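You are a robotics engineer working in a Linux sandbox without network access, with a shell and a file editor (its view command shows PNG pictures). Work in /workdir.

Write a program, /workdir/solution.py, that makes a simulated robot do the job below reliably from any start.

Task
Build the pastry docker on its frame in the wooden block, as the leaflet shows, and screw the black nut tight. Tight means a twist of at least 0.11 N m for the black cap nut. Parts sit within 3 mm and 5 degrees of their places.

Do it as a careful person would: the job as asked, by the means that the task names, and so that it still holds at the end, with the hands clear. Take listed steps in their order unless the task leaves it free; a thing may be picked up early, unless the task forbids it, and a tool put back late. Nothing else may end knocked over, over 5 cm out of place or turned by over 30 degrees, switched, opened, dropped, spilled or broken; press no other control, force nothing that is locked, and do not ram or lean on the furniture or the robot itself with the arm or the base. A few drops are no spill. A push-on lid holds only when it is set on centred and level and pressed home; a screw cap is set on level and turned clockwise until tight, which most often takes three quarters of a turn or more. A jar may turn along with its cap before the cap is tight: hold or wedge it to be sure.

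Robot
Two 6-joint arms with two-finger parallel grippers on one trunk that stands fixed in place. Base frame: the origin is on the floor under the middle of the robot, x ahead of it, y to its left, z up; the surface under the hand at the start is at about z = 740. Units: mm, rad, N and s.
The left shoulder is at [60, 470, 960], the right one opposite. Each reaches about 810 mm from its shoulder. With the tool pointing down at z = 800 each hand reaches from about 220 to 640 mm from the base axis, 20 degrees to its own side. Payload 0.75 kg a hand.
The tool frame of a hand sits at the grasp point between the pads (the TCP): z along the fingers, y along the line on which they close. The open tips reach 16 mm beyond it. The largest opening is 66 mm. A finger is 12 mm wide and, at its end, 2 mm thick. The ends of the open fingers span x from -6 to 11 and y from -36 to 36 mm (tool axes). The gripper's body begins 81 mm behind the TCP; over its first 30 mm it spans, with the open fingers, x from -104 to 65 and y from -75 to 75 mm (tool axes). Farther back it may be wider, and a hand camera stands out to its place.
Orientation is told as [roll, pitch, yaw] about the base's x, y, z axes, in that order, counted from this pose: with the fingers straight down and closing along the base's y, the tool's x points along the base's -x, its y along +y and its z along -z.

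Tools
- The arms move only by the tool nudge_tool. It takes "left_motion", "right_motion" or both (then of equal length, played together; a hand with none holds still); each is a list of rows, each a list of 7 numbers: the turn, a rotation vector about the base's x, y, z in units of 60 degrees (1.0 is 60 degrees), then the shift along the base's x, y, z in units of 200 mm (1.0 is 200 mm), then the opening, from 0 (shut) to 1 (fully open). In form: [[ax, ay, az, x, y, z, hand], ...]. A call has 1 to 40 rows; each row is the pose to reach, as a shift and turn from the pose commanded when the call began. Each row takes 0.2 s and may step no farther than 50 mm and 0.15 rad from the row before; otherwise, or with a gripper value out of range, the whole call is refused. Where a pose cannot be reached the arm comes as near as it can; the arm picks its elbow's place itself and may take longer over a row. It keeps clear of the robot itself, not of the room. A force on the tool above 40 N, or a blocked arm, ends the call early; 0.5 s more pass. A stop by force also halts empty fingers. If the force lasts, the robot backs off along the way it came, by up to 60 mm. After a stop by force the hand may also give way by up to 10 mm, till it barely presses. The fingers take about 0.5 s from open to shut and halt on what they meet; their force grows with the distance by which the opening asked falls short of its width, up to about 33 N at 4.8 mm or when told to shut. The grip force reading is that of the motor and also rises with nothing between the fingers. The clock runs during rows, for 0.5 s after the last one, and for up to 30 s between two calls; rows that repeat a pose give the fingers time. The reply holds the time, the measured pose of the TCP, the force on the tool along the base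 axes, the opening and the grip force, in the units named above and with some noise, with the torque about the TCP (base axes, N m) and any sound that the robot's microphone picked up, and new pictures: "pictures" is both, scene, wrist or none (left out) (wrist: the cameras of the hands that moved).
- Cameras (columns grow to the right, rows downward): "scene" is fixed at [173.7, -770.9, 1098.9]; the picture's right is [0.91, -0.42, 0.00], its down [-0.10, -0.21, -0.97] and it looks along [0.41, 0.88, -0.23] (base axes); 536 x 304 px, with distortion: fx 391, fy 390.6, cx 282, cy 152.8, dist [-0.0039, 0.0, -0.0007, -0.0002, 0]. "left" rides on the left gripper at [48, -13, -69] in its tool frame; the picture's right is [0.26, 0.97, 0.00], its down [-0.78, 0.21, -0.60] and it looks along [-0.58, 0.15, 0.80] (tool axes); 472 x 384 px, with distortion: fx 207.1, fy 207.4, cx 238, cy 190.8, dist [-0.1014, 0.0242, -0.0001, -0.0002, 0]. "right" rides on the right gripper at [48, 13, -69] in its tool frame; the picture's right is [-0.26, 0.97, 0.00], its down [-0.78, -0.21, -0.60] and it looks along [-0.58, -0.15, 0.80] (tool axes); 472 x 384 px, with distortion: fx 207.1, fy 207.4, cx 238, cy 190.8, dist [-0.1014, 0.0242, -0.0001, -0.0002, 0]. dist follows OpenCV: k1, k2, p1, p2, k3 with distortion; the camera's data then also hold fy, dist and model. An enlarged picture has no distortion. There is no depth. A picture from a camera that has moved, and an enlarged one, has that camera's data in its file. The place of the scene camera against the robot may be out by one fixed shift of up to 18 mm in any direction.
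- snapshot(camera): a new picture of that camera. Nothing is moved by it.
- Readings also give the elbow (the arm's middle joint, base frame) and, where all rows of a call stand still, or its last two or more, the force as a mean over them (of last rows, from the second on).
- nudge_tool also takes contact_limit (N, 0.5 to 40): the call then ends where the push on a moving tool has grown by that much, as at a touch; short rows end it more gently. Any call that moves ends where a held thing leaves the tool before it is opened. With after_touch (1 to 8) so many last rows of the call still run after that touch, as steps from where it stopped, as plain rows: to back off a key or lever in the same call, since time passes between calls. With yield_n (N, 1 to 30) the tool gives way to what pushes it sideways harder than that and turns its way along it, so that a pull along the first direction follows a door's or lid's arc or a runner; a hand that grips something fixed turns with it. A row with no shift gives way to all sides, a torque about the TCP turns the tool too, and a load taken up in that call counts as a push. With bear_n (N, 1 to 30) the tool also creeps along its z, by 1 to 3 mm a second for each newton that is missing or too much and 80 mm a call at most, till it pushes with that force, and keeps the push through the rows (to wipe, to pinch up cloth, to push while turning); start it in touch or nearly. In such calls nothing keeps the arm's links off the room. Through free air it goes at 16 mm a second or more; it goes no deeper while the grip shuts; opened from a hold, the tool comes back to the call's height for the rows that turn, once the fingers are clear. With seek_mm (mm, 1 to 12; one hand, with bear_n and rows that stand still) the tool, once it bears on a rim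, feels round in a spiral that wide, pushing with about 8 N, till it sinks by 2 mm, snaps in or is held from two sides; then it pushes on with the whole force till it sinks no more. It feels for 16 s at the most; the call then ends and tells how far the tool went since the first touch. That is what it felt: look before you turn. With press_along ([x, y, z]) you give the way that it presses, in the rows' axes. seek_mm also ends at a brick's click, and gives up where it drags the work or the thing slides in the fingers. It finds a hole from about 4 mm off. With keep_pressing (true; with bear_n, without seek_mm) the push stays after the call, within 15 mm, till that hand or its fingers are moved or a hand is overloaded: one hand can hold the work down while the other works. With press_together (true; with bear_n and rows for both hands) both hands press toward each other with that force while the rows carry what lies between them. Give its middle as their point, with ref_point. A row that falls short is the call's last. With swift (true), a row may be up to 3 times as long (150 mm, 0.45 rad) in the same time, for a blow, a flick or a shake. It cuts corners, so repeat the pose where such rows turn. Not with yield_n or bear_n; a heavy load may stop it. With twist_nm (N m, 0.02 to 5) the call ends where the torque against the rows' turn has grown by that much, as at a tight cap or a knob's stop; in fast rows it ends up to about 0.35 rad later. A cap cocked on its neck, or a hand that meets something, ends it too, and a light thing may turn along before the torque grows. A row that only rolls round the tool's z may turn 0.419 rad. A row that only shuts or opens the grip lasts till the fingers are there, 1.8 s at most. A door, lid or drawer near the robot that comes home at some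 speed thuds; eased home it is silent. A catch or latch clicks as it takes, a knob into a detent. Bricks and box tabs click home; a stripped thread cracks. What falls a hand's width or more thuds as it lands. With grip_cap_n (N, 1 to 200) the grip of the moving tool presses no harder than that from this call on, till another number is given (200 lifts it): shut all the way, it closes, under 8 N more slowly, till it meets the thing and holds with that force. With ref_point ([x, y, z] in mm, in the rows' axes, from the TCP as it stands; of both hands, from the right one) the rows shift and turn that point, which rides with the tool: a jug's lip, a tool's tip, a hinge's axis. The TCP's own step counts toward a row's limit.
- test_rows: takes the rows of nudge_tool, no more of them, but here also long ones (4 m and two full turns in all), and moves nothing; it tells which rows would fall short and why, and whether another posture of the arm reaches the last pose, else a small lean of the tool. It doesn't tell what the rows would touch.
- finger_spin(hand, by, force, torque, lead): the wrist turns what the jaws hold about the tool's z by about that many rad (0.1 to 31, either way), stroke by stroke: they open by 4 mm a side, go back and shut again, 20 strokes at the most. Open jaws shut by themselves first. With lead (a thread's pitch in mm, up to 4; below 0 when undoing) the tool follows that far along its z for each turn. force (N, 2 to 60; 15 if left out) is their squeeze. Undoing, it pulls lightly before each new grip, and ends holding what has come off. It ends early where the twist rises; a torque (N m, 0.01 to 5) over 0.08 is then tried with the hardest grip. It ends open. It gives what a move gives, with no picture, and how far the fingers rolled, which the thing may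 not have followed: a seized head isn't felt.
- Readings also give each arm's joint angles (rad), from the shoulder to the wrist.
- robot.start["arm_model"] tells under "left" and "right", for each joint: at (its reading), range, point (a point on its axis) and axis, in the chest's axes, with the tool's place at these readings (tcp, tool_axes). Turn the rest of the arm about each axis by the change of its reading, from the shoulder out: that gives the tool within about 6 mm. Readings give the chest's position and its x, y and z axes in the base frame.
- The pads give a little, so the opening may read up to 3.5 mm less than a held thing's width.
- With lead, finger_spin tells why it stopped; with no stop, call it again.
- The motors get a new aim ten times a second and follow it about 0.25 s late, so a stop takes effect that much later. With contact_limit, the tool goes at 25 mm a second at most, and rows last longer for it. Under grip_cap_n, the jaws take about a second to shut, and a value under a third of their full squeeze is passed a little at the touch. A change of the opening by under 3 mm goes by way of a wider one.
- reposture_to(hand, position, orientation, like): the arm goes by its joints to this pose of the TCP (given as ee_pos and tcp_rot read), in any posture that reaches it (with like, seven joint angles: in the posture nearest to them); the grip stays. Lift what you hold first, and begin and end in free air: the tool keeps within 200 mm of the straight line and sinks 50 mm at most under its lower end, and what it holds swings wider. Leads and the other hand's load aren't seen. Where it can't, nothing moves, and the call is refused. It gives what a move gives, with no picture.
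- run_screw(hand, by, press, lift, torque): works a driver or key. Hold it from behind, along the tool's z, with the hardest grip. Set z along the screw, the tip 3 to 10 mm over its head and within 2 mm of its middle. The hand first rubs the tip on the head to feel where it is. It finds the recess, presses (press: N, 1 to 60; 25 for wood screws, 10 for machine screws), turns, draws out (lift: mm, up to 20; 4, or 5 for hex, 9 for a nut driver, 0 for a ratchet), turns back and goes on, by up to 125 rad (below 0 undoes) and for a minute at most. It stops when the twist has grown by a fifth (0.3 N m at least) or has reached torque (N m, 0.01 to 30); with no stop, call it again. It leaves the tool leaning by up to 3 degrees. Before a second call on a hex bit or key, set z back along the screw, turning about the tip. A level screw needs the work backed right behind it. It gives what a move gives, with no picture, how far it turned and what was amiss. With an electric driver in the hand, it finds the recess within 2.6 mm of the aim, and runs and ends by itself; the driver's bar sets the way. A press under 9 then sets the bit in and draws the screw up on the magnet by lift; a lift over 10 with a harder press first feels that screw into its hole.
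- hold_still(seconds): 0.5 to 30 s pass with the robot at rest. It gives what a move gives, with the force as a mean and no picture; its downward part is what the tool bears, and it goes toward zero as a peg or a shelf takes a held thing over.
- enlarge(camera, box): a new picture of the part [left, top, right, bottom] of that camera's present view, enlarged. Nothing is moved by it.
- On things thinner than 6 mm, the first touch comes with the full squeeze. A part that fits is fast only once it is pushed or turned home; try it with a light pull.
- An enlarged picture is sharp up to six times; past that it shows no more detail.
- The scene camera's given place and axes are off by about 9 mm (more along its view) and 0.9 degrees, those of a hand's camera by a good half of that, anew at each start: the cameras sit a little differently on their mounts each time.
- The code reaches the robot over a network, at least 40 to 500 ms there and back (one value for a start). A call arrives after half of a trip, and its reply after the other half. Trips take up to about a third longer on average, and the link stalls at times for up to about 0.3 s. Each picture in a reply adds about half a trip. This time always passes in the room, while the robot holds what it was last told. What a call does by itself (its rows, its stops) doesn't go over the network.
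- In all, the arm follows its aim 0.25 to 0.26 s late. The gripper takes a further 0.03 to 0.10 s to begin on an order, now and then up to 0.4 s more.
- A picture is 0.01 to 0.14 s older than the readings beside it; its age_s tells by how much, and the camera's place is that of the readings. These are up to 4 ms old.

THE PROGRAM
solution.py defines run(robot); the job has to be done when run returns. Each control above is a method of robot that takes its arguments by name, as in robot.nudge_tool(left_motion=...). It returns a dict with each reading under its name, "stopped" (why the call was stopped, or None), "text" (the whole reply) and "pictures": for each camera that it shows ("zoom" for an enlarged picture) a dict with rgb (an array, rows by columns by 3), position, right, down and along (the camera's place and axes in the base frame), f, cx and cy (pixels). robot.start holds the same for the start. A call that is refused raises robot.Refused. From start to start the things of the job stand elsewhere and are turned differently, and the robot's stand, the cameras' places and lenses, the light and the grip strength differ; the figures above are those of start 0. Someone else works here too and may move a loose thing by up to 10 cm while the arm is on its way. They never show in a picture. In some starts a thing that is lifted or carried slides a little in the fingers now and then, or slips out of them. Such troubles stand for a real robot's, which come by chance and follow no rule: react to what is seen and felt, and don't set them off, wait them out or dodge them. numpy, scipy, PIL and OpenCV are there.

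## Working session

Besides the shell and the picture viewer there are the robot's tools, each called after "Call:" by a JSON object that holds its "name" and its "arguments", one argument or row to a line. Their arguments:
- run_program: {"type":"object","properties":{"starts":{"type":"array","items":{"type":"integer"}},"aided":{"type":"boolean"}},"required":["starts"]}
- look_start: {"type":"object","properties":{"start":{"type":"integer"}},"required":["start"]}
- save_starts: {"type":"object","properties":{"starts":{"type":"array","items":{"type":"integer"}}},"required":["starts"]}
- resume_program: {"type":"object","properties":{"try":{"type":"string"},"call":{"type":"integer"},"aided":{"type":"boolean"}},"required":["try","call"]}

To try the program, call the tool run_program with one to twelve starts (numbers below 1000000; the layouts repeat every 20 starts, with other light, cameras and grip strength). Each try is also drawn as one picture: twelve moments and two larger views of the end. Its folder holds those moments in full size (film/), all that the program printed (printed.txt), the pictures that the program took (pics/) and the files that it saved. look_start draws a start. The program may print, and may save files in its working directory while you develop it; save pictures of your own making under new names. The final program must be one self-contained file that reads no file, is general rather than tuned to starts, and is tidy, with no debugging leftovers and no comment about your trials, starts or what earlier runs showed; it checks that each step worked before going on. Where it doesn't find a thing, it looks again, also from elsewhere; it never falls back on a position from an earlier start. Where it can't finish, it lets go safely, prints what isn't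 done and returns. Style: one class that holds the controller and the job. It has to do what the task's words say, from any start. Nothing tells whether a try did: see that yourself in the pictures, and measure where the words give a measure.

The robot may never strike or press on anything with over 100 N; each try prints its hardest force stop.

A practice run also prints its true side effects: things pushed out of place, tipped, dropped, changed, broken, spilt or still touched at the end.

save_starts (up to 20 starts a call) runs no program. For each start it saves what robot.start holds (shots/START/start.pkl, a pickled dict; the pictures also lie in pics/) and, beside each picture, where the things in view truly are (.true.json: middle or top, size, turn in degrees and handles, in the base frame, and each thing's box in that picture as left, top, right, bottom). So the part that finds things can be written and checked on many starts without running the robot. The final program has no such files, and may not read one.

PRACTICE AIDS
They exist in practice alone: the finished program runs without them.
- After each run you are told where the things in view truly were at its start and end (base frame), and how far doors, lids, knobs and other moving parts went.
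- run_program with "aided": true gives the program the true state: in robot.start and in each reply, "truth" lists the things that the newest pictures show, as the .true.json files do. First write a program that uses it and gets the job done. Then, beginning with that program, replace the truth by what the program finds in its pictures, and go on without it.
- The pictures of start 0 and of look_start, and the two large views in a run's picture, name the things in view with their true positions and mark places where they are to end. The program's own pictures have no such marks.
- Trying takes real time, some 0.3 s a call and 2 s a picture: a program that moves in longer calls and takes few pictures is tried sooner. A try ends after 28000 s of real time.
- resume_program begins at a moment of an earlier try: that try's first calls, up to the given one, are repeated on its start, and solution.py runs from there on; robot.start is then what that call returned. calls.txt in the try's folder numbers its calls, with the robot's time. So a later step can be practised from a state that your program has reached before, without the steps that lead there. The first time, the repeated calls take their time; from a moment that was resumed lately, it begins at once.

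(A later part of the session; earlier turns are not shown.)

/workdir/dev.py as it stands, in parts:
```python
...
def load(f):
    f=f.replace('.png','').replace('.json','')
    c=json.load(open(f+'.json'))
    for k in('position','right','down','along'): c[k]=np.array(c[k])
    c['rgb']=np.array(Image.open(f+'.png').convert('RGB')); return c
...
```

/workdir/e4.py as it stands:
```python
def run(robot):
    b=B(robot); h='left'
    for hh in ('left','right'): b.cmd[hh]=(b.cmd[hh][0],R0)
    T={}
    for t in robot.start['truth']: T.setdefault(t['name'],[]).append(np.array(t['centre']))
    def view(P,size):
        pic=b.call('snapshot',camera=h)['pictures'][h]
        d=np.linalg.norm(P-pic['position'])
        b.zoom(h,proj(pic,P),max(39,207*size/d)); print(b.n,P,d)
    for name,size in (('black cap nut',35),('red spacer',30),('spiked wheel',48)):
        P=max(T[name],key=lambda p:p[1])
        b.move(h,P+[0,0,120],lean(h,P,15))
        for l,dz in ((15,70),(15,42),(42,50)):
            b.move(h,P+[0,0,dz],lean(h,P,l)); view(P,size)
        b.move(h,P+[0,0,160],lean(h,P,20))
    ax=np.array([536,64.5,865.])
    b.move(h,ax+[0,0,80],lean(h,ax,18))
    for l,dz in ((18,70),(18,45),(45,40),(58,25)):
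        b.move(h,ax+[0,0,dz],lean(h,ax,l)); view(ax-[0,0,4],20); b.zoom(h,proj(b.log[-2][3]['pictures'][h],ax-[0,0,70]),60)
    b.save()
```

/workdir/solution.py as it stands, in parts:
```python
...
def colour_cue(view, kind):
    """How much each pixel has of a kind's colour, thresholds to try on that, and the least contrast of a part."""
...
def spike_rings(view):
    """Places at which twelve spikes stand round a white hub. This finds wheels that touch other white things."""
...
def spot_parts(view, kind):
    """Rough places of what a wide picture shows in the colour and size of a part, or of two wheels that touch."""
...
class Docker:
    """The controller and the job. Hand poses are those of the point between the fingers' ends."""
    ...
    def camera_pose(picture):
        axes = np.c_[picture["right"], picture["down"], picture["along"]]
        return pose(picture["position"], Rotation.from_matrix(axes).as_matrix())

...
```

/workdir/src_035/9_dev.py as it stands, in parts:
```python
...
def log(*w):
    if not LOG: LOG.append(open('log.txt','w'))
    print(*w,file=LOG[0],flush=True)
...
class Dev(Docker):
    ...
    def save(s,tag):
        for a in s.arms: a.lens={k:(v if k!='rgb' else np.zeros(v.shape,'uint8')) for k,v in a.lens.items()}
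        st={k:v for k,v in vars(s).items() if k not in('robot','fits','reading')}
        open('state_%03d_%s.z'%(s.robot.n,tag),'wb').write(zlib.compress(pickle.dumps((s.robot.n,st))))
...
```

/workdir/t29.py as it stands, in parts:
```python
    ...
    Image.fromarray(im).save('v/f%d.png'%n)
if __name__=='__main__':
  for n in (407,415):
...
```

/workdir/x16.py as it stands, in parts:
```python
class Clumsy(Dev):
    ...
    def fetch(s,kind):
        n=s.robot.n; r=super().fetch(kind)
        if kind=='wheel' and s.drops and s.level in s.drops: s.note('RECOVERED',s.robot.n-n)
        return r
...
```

```bash
cd /workdir; for d in runs/040*; do echo $d $(cat $d/printed.txt | cut -c1-70); grep -E "DROP|LANDED|RECOVERED|STOPPED" $d/log.txt | sed -E 's/^ *\[([0-9]+)[^]]*\] /\1 /; s/STOPPED.*(left the tool).*/slip/; s/RECOVERED/ok/;s/\.0//g' | cut -c1-50 | tr '\n' ';'; echo; done
```

```text
runs/040_start1 Not done: no wheel was found within reach. Still to fit: wheel, spacer
57 DROP 0;66 LANDED [417, 146, 745] 0;76 ok 12;81 DROP 0;90 LANDED [417, 146, 745] 0;90 LANDED [537, 134, 745] 180;100 ok 12;170 DROP 2;180 LANDED [417, 146, 745] 0;180 LANDED [577, 55, 773] 180;206 ok 28;212 DROP 2;221 LANDED [417, 146, 745] 0;221 LANDED [577, 55, 773] 180;221 LANDED [511, 133, 745] 180;231 ok 12;305 DROP 4;314 LANDED [513, 134, 745] 180;314 LANDED [577, 55, 773] 180;314 LANDED [536, 64, 789] 179;314 LANDED [536, 64, 809] 179;324 ok 12;330 DROP 4;339 LANDED [686, 186, 750] 21;339 LANDED [578, 55, 773] 180;
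runs/040_start10 The docker is built and its nut is tight.
59 DROP 0;68 LANDED [372, 16, 745] 0;78 ok 12;83 DROP 0;92 LANDED [372, 16, 745] 0;92 LANDED [717, 235, 745] 0;177 ok 87;232 DROP 2;241 LANDED [538, 135, 748] 10;241 LANDED [717, 235, 745] 0;313 ok 74;319 DROP 2;328 LANDED [521, 131, 745] 0;328 LANDED [717, 235, 745] 0;328 LANDED [349, -30, 745] 0;340 ok 14;413 DROP 4;422 LANDED [717, 235, 745] 0;422 LANDED [645, 91, 745] 0;436 ok 16;442 DROP 4;452 LANDED [492, 104, 773] 180;452 LANDED [645, 91, 745] 0;461 ok 11;610 DROP 6;619 LANDED [681, 125, 745] 180;647 ok 30;653 DROP 6;662 LANDED [493, 47, 773] 0;670 ok 10;
runs/040_start2 Not done: no wheel was found within reach. Still to fit: wheel, nut.
57 DROP 0;66 LANDED [493, 51, 773] 180;74 ok 10;79 DROP 0;88 LANDED [502, 130, 748] 11;143 STOPPED nudge_tool stopped in row 3 (left hand;170 ok 84;223 DROP 2;232 LANDED [463, 65, 745] 180;242 ok 12;248 DROP 2;257 LANDED [586, 26, 773] 0;271 slip;287 ok 32;366 slip;380 slip;416 DROP 4;422 LANDED [586, 26, 773] 0;
runs/040_start5 Not done: a wheel lies under the frame or too far behind it, where the
57 DROP 0;66 LANDED [665, 91, 745] 0;77 ok 13;82 DROP 0;91 LANDED [665, 91, 745] 0;91 LANDED [438, 121, 745] 0;117 ok 28;173 DROP 2;182 LANDED [665, 91, 745] 0;182 LANDED [614, 121, 745] 180;257 ok 77;263 DROP 2;272 LANDED [666, 92, 745] 0;272 LANDED [614, 121, 745] 180;272 LANDED [691, 41, 745] 180;478 ok 208;576 DROP 4;585 LANDED [208, 376, 745] 180;585 LANDED [521, 65, 809] 178;585 LANDED [691, 41, 745] 180;
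runs/040_start8 Not done: no wheel was found within reach. Still to fit: wheel, nut.
57 DROP 0;66 LANDED [671, 4, 745] 0;76 ok 12;81 DROP 0;90 LANDED [671, 4, 745] 0;90 LANDED [542, 135, 747] 8;100 ok 12;170 DROP 2;176 LANDED [671, 4, 745] 0;250 DROP 4;260 LANDED [671, 4, 745] 0;260 LANDED [454, 19, 745] 0;270 ok 12;276 DROP 4;285 LANDED [671, 4, 745] 0;285 LANDED [496, 29, 773] 180;295 ok 12;
runs/040_start9 Not done: no wheel was found within reach. Still to fit: wheel, nut.
60 DROP 0;69 LANDED [580, 137, 749] 163;94 ok 27;99 DROP 0;144 DROP 2;153 LANDED [499, 133, 745] 180;163 ok 12;169 DROP 2;179 LANDED [535, 64, 789] 178;179 LANDED [652, 89, 745] 0;206 ok 29;298 DROP 4;307 LANDED [652, 89, 745] 0;307 LANDED [216, 496, 745] 180;332 ok 27;338 DROP 4;344 LANDED [216, 496, 745] 180;
```

```bash
cd /workdir; f(){ awk -v a=$2 -v b=$3 '{n=$1; gsub(/[^0-9]/,"",n); if(n+0>=a && n+0<=b) print}' runs/040_start$1/log.txt | grep -vE "calib|scan \[|nudge_tool:|LANDED" | sed -E 's/ +/ /g; s/^ ?\[([0-9]+)[^]]*\]/\1/; s/spiked wheel //; s/(settle \[[^]]*\]).*/\1/; s/(\.[0-9])[0-9]/\1/g; s/ yaw.*//' | cut -c1-110 | tr '\n' ';'; echo; echo; }; f 2 88 150; f 10 241 313
```

```text
91 seen wheel [492.7 120.1 744.5] axis [ 0.0 -11.2] score 0.7;91 TRUE [502.0, 130.0, 748.0] tilt 11;94 seen wheel [492.9 119.8 744.8] axis [ -0.0 -11.3] score 0.7;94 TRUE [502.0, 130.0, 748.0] tilt 11;95 settle [-2.3 1.2 -5.1];96 settle [-2.7 1.6 -5.0];97 settle [-3.4 2.1 -4.9];98 settle [-3.3 2.1 -4.9];103 seen wheel [493.4 120.3 745.3] axis [ 1.1 -13.0] score 0.8;103 TRUE [503.0, 130.0, 748.0] tilt 13;106 seen wheel [493.9 119.7 745.3] axis [ 1.0 -13.0] score 0.7;106 TRUE [503.0, 130.0, 748.0] tilt 13;107 settle [-2.7 -0.5 -4.5];108 settle [-3.1 -0.1 -4.2];109 settle [-3.1 -0.2 -4.5];110 settle [-3.1 -0.2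 -4.3];115 seen wheel [494.0 120.1 744.9] axis [ 1.1 -13.0] score 0.7;115 TRUE [503.0, 130.0, 748.0] tilt 13;118 seen wheel [494.3 120.0 745.6] axis [ 1.0 -13.2] score 0.7;118 TRUE [504.0, 130.0, 748.0] tilt 13;119 settle [-1.7 0.5 -4.3];120 settle [-2.5 1.1 -4.1];121 settle [-2.5 1.1 -4.0];122 settle [-2.8 1.3 -4.0];127 seen wheel [494.2 120.1 745.0] axis [ -0.8 -12.7] score 0.8;127 TRUE [504.0, 130.0, 748.0] tilt 13;130 seen wheel [494.8 119.7 745.4] axis [ -0.5 -13.1] score 0.7;130 TRUE [504.0, 130.0, 748.0] tilt 13;131 settle [-3.9 -0.4 -4.7];132 settle [-3.9 -0.2 -4.6 ];133 settle [-4.1 -0.2 -4.4];134 settle [-3.8 -0.1 -4.5];139 seen wheel [498.2 119.6 745.0] axis [ -1.2 -13.1] score 0.7;139 TRUE [507.0, 130.0, 748.0] tilt 13;142 seen wheel [498.5 119.5 745.3] axis [ -1.2 -13.1] score 0.8;142 TRUE [507.0, 130.0, 748.0] tilt 13;143 STOPPED nudge_tool stopped in row 3 (left hand): the force on the tool passed its limit at 43 N (the readi;144 reposture_to: stops so far: 1, the hardest at 43 N;149 seen wheel [498.2 119.4 745.0] axis [ -1.2 -13.0] score 0.7;149 TRUE [507.0, 130.0, 748.0] tilt 13;

244 seen wheel [540.1 136.1 746.7] axis [ -0.9 -10.3] score 0.7;244 TRUE [538.0, 135.0, 748.0] tilt 10;247 seen wheel [540.4 136.5 747.0] axis [ -0.9 -10.1] score 0.7;247 TRUE [538.0, 135.0, 748.0] tilt 10;248 settle [0.3 0.3 0.7];251 seen wheel [545.2 136.7 773.2] axis [ -2.8 -10.5] score 0.7;251 TRUE [543.0, 135.0, 774.0] tilt 11;251 held [3.1 0.2 0.2] axis [-0.5 -0.0 -0.8] width 49.9;253 set down [ 0.9 -5.4 3.3];261 seen wheel [ 625.4 -290.9 751.0] axis [0.0 0.1] score 0.7;261 TRUE [618.0, -286.0, 754.0] tilt 0;264 seen wheel [ 625.0 -290.9 751.8] axis [-0.0 -0.0] score 0.7;264 TRUE [618.0, -286.0, 754.0] tilt 0;265 settle [-1.0 0.0 -0.9];268 seen wheel [ 625.8 -289.9 774.4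] axis [-0.2 0.7 ] score 0.7;268 TRUE [618.0, -285.0, 777.0] tilt 1;268 held [5.5 0.3 1.7] axis [-0.4 0.0 -0.9] width 49.8;270 set down [ 5.5 9.7 14.6];276 seen wheel [370.2 8.9 743.6] axis [-0.0 -0.0] score 0.6;276 TRUE [369.0, 8.0, 745.0] tilt 0;279 seen wheel [373.7 6.1 747.8] axis [-1.8 3.7] score 0.2;279 TRUE [373.0, 4.0, 749.0] tilt 17;284 seen wheel [377.1 5.1 743.6] axis [-0.0 -0.1 ] score 0.7;284 TRUE [375.0, 5.0, 745.0] tilt 0;287 seen wheel [378.0 5.5 744.3] axis [-2.0 -1.3] score 0.2;287 TRUE [377.0, 4.0, 745.0] tilt 0;292 seen wheel [378.9 5.0 743.7] axis [ 0.0 -0. ] score 0.7;292 TRUE [377.0, 4.0, 745.0] tilt 0;295 seen wheel [379.3 4.6 743.8] axis [-0.0 -0.0] score 0.7;295 TRUE [378.0, 4.0, 745.0] tilt 0;296 settle [-3.3 4.1 -8.4];297 settle [-3.3 4.4 -8.3];298 settle [-3.4 4.4 -8.2];299 settle [-3.5 4.5 -8.2];304 seen wheel [380.9 4.2 743.4] axis [-0.0 -0.0] score 0.8;304 TRUE [379.0, 4.0, 745.0] tilt 0;307 seen wheel [381.2 4.3 743.5] axis [ 0.0 -0.0] score 0.7;307 TRUE [379.0, 4.0, 745.0] tilt 0;308 settle [-0.9 -1.3 0.8];309 settle [-1.9 1.4 -1.0];310 settle [-0.2 -0.3 0.3];313 seen wheel [379.6 4.6 768.1] axis [-0.3 -0.4] score 0.7;313 TRUE [377.0, 4.0, 770.0] tilt 1;313 held [2.1 0.0 1.1] axis [-0.4 -0.0 -0.9] width 50.0;313 RECOVERED 74;
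```

```bash
cd /workdir; f(){ awk -v a=$2 -v b=$3 '{n=$1; gsub(/[^0-9]/,"",n); if(n+0>=a && n+0<=b) print}' runs/040_start$1/log.txt | grep -vE "calib|nudge_tool:|LANDED" | sed -E 's/ +/ /g; s/^ ?\[([0-9]+)[^]]*\]/\1/; s/spiked wheel //; s/(settle \[[^]]*\]).*/\1/; s/(\.[0-9])[0-9]/\1/g; s/ yaw.*//; s/\.0//g' | cut -c1-150 | tr '\n' ';'; echo; echo; }; f 10 252 276; f 1 339 352; f 5 182 215 | cut -c1-1500; python - <<'E'
import json,numpy as np
from PIL import Image
im=Image.open('shots/4/pics/000_scene.png'); im.resize((1072,608),Image.LANCZOS).save('/tmp/m.png')
E
```

```text
253 set down [ 0.9 -5.4 3.3];257 scan [];260 scan [('wheel', [631, -290]), ('spacer', [645, -196])];261 seen wheel [ 625.4 -290.9 751] axis [0 0.1] score 0.7;261 TRUE [618, -286, 754] tilt 0;264 seen wheel [ 625 -290.9 751.8] axis [-0 -0] score 0.7;264 TRUE [618, -286, 754] tilt 0;265 settle [-1 0 -0.9];268 seen wheel [ 625.8 -289.9 774.4] axis [-0.2 0.7 ] score 0.7;268 TRUE [618, -285, 777] tilt 1;268 held [5.5 0.3 1.7] axis [-0.4 0 -0.9] width 49.8;270 set down [ 5.5 9.7 14.6];275 scan [('wheel', [369, 8])];276 seen wheel [370.2 8.9 743.6] axis [-0 -0] score 0.6;276 TRUE [369, 8, 745] tilt 0;

339 scan [('wheel', [688, 192])];342 scan [('spacer', [656, -200])];345 scan [('wheel', [684, 194])];346 seen wheel [691.7 193 732.9] axis [5.4 3.9] score 0.1;346 TRUE [686, 186, 750] tilt 21;348 scan [];350 scan [('wheel', [565, -26]), ('nut', [511, 306])];

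182 scan [('wheel', [602, 93]), ('wheel', [650, 62])];184 scan [('wheel', [605, 94]), ('wheel', [652, 63]), ('wheel', [543, -65])];185 seen wheel [609.1 92.1 738.2] axis [-0.3 0. ] score 0.6;185 TRUE [614, 121, 745] tilt 180;188 seen wheel [608.1 93.1 739.9] axis [-0 0] score 0.6;188 TRUE [614, 121, 745] tilt 180;189 settle [-5.2 2.4 -8.8];190 settle [-4.6 2 -8.8];191 settle [-4.5 1.7 -8.8];192 settle [-4.6 1.6 -8.7];196 scan [('wheel', [604, 94]), ('wheel', [653, 63]), ('wheel', [536, -68])];197 seen wheel [608.9 92.2 738.8] axis [-0.3 0] score 0.5;197 TRUE [614, 121, 745] tilt 180;200 seen wheel [608.1 93.2 740.6] axis [0 0] score 0.6;200 TRUE [614, 121, 745] tilt 180;201 settle [-3.6 0.7 -8.7 ];202 settle [-3.5 0.9 -8.7];203 settle [-3.9 1 -8.6];204 settle [-3.9 0.9 -8.6];208 scan [('wheel', [605, 94]), ('wheel', [653, 63]), ('wheel', [536, -66]), ('wheel', [536, -98])];209 seen wheel [608.5 92.8 739.9] axis [-0.2 0] score 0.6;209 TRUE [614, 121, 745] tilt 180;212 seen wheel [608.5 92.9 741.4 ] axis [-0 -0] score 0.6;212 TRUE [614, 121, 745] tilt 180;213 settle [-3.9 1.4 -8.3];214 settle [-3.8 1.3 -8.3 ];215 settle [-4.3 1.6 -8.1];
```

View /tmp/m.png

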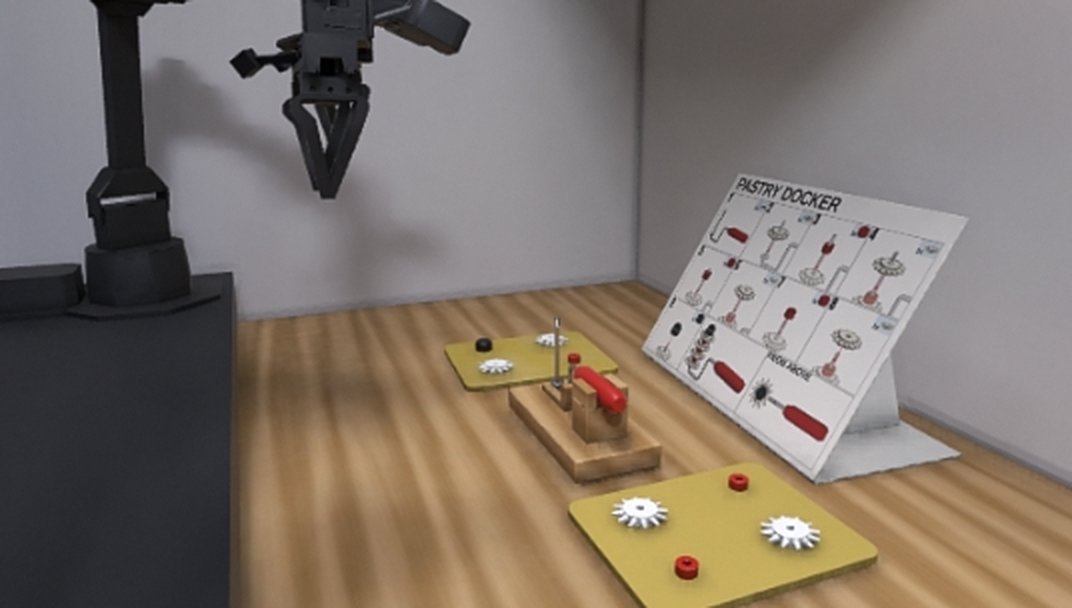

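```bash
cd /workdir; python - <<'E'
import json,numpy as np,glob,pickle
c=json.load(open('shots/4/pics/000_scene.json')); 
def ray(u,v): return np.array(c['along'])+np.array(c['right'])*(u-c['cx'])/c['f']+np.array(c['down'])*(v-c['cy'])/c['f']
p=np.array(c['position']); print(p)
r=ray(70,150); print('base',p+r*(470-p[1])/r[1])
for u,v in((118,165),(119,300)):
    r=ray(u,v); print('foot',p+r*(740-p[2])/r[2])
for u,v in((116,137),(113,300)):
    r=ray(u,v); print('top',p+r*(835-p[2])/r[2])
L=pickle.load(open('runs/040_start10/log.pkl','rb'))['log']
n=0
for k,name,a,r in L:
    n+=name=='snapshot'
    if k==257: print('snap',n,name); break
f=sorted(x for x in glob.glob('runs/040_start10/pics/*.png') if 'zoom' not in x and '000_' not in x); print(f[n-1])
from PIL import Image
Image.open(f[n-1]).save('/tmp/m.png')
E
grep -n "wheel" runs/040_start10/log.txt | awk -F'[][ ]+' '$2>=170 && $2<=257' | grep -E "seen.*score 0.[0-3]" | cut -c1-120
```

```text
[ 208.1 -739.1 1131.2]
base [ 44.46655817 470.         832.45770161]
foot [162.50399515 575.56924911 740.        ]
foot [ 164.90608178 -170.27391225  740.        ]
top [167.12730145 578.28718103 835.        ]
top [ 168.74996271 -305.64698549  835.        ]
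snap 23 snapshot
runs/040_start10/pics/297_left.png
234:[235 455s] seen wheel [536.15  67.2  799.04] axis [ 0.23 -0.49] score 0.18
236:[237 459s] seen wheel [539.71  71.15 795.29] axis [0.05 0.04] score 0.13
238:[239 464s] seen wheel [541.66  68.29 799.27] axis [-0.3  -0.31] score 0.11
```

View /tmp/m.png

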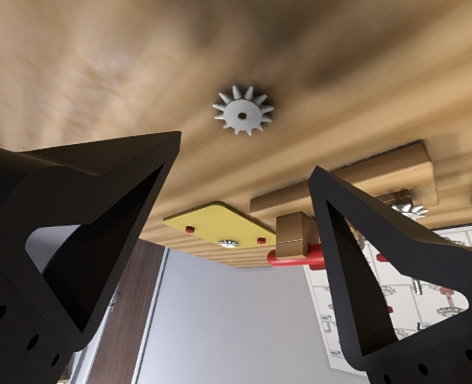

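```bash
cd /workdir; cat > spot1.py <<'E'
from solution import *
import json,sys,glob
def view_of(f):
    c=json.load(open(f.replace('.png','.json'))); b=c.get('dist',(0,0))
    return SimpleNamespace(rgb=np.float32(Image.open(f).convert('RGB')),frame=Docker.camera_pose(c),f=c['f'],centre=np.array([c['cx'],c['cy']]),k1=b[0],k2=b[1])
if __name__=='__main__':
    v=view_of(sys.argv[1]); print(spot_parts(v,'wheel'),spike_rings(v)); cue=colour_cue(v,'wheel')[0]
    print(cue[95:130:4,215:275:6])
E
python spot1.py runs/040_start10/pics/297_left.png; grep -E "scan \[" runs/040_start10/log.txt | sed -n 19,26p | cut -c1-150;  ls runs/040_start10/pics/*[a-z][ft].png | sed -n 22,28p
```

```text
[array([363.43,   2.99, 745.  ])] [array([366.8,  -1.2, 745. ])]
[[-0.47 -0.05 -0.37 -0.07 -0.06 -0.02 -0.09 -1.94 -0.11 -1.28]
 [-0.45 -0.46 -0.04 -0.26 -0.05 -0.07 -0.27 -0.05 -0.08 -1.66]
 [-0.26 -0.54 -0.03 -0.01 -0.01 -0.01 -0.02 -0.09 -2.22 -1.73]
 [-0.13 -0.04 -0.01  0.    0.   -0.   -0.01 -0.03 -0.25 -0.08]
 [-0.45 -0.58 -0.   -0.   -0.01 -0.02 -0.01 -0.01 -0.07 -0.29]
 [-0.29 -0.05 -0.   -0.01 -0.81 -0.86 -0.01 -0.01 -0.39 -1.38]
 [-0.32 -0.16 -0.   -0.   -0.02 -0.03 -0.01 -0.01 -0.09 -0.13]
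 [-0.51 -0.52 -0.01 -0.   -0.   -0.   -0.01 -0.02 -1.06 -0.45]
 [-0.57 -0.48 -0.18 -0.08  0.   -0.01 -0.03 -0.08 -0.42 -0.52]]
[191 382s] scan [('wheel', [718.0, 236.0]), ('spacer', [625.0, 189.0])]
[217 425s] scan [('wheel', [370.0, -33.0])]
[241 469s] scan [('wheel', [540.0, 136.0])]
[243 473s] scan [('wheel', [541.0, 134.0]), ('nut', [527.0, 296.0])]
[257 504s] scan []
[260 514s] scan [('wheel', [631.0, -290.0]), ('spacer', [645.0, -196.0])]
[275 551s] scan [('wheel', [369.0, 8.0])]
[283 566s] scan [('wheel', [375.0, 5.0])]
runs/040_start10/pics/254_left.png
runs/040_start10/pics/280_left.png
runs/040_start10/pics/282_left.png
runs/040_start10/pics/297_left.png
runs/040_start10/pics/301_right.png
runs/040_start10/pics/317_left.png
runs/040_start10/pics/325_left.png
```

```bash
cd /workdir; grep -E "seen (wheel|nut|spacer)|set down" runs/040_start10/log.txt | awk -F'[][ ]+' '$2>=68 && $2<=225' | sed -E 's/ +/ /g; s/^\[([0-9]+)[^]]*\]/\1/; s/axis \[[^]]*\]//; s/\.[0-9]+ / /g; s/seen //;s/score//' | tr '\n' ';' | cut -c1-1700; sed -n '/def resting_poses/,/^def colour_cue/p' src/2*.py; sed -n '/    def find(self/,/def grasp_pose/p;/def free_spot/,/def fetch/p' src/4_job.py | grep -n "note\|seen" 
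```

```text
71 wheel [624 278 753 ]   0.76;74 wheel [624 278 753.37]   0.81;78 wheel [626 276 778.51]   0.81;81 wheel [535 64 908.81]   0.72;86 wheel [538 66 776.49]   0.09;88 wheel [533 66 793.23]   0.11;90 wheel [535 66 787.91]   0.1;96 wheel [ 525 -205 751.26]   0.76;99 wheel [ 525 -205 751 ]   0.81;103 wheel [ 526 -204 774.23]   0.75;105 set down [3 5 8.72];111 wheel [359 3 746.56]   0.19;112 wheel [377 22 743 ]   0.63;115 wheel [381 26. 741.42]   0.15;120 wheel [382 15 743.85]   0.72;123 wheel [382 11 747.74]   0.19;128 wheel [385 10 744.09]   0.73;131 wheel [394 10 740.57]   0.18;136 wheel [389 10 743.82]   0.73;139 wheel [390 6 742.05]   0.76;148 wheel [393 5 743.93]   0.75;151 wheel [395 0 743.54]   0.18;156 wheel [396 4 743.73]   0.79;159 wheel [396 4 743 ]   0.79;163 wheel [394 2 762.34]   0.21;165 set down [ 1 -2 2.82];170 wheel [366 73 743.49]   0.76;173 wheel [366 73 743.73]   0.75;177 wheel [366 72 768.63]   0.76;180 wheel [534 68 905.07]   0.67;185 wheel [538 66 857.89]   0.74;189 wheel [536 66 788.52]   0.72;192 spacer [619 191 752.95]   0.74;193 spacer [619 191 752.89]   0.71;196 spacer [619 191 753.07]   0.71;200 spacer [619 190 776.09]   0.85;203 wheel [536 66 788.27]   0.67;204 spacer [535 65 908.18]   0.84;211 spacer [537 66 857.18]   0.79;215 spacer [537 67 799 ]   0.62;218 wheel [371 -33 743.56]   0.74;221 wheel [371 -33 743.63]   0.76;
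def resting_poses(kind, place, eye):
    """Guesses, in groups, for a spacer or nut at a place: upright, on its side, and for a nut on its dome."""
    axes = [axis for axis in arc(1, 0, np.arange(20) * np.pi / 10)[0] if kind == "nut" or axis @ (eye - place) > 0]
    on_side = [pose(place + UP * WIDTH[kind] / 2 - axis * HEIGHT[kind] / 2, swing(UP, axis)) for axis in axes]
    return [[pose(place)], on_side] + [[pose(place + UP * HEIGHT[kind], TOOL_DOWN)]] * (kind == "nut")


def colour_cue(view, kind):
7:            noted = [(arm, place) for arm in self.arms for place in places if self.reaches(arm, place, FAR_REACH)]
8:            if noted:
9:                arm, place = min(noted, key=lambda entry: self.effort(*entry))
27:        """Whether a spacer or nut is seen to lie on its side or its dome. If so, its pose is noted."""
32:        self.seen(view, part.kind, frame, score)
41:        """A place on the table that both arms reach and where no part has been seen."""
61:            self.note("set down", gap(goal, self.hand(arm))[:3])
```

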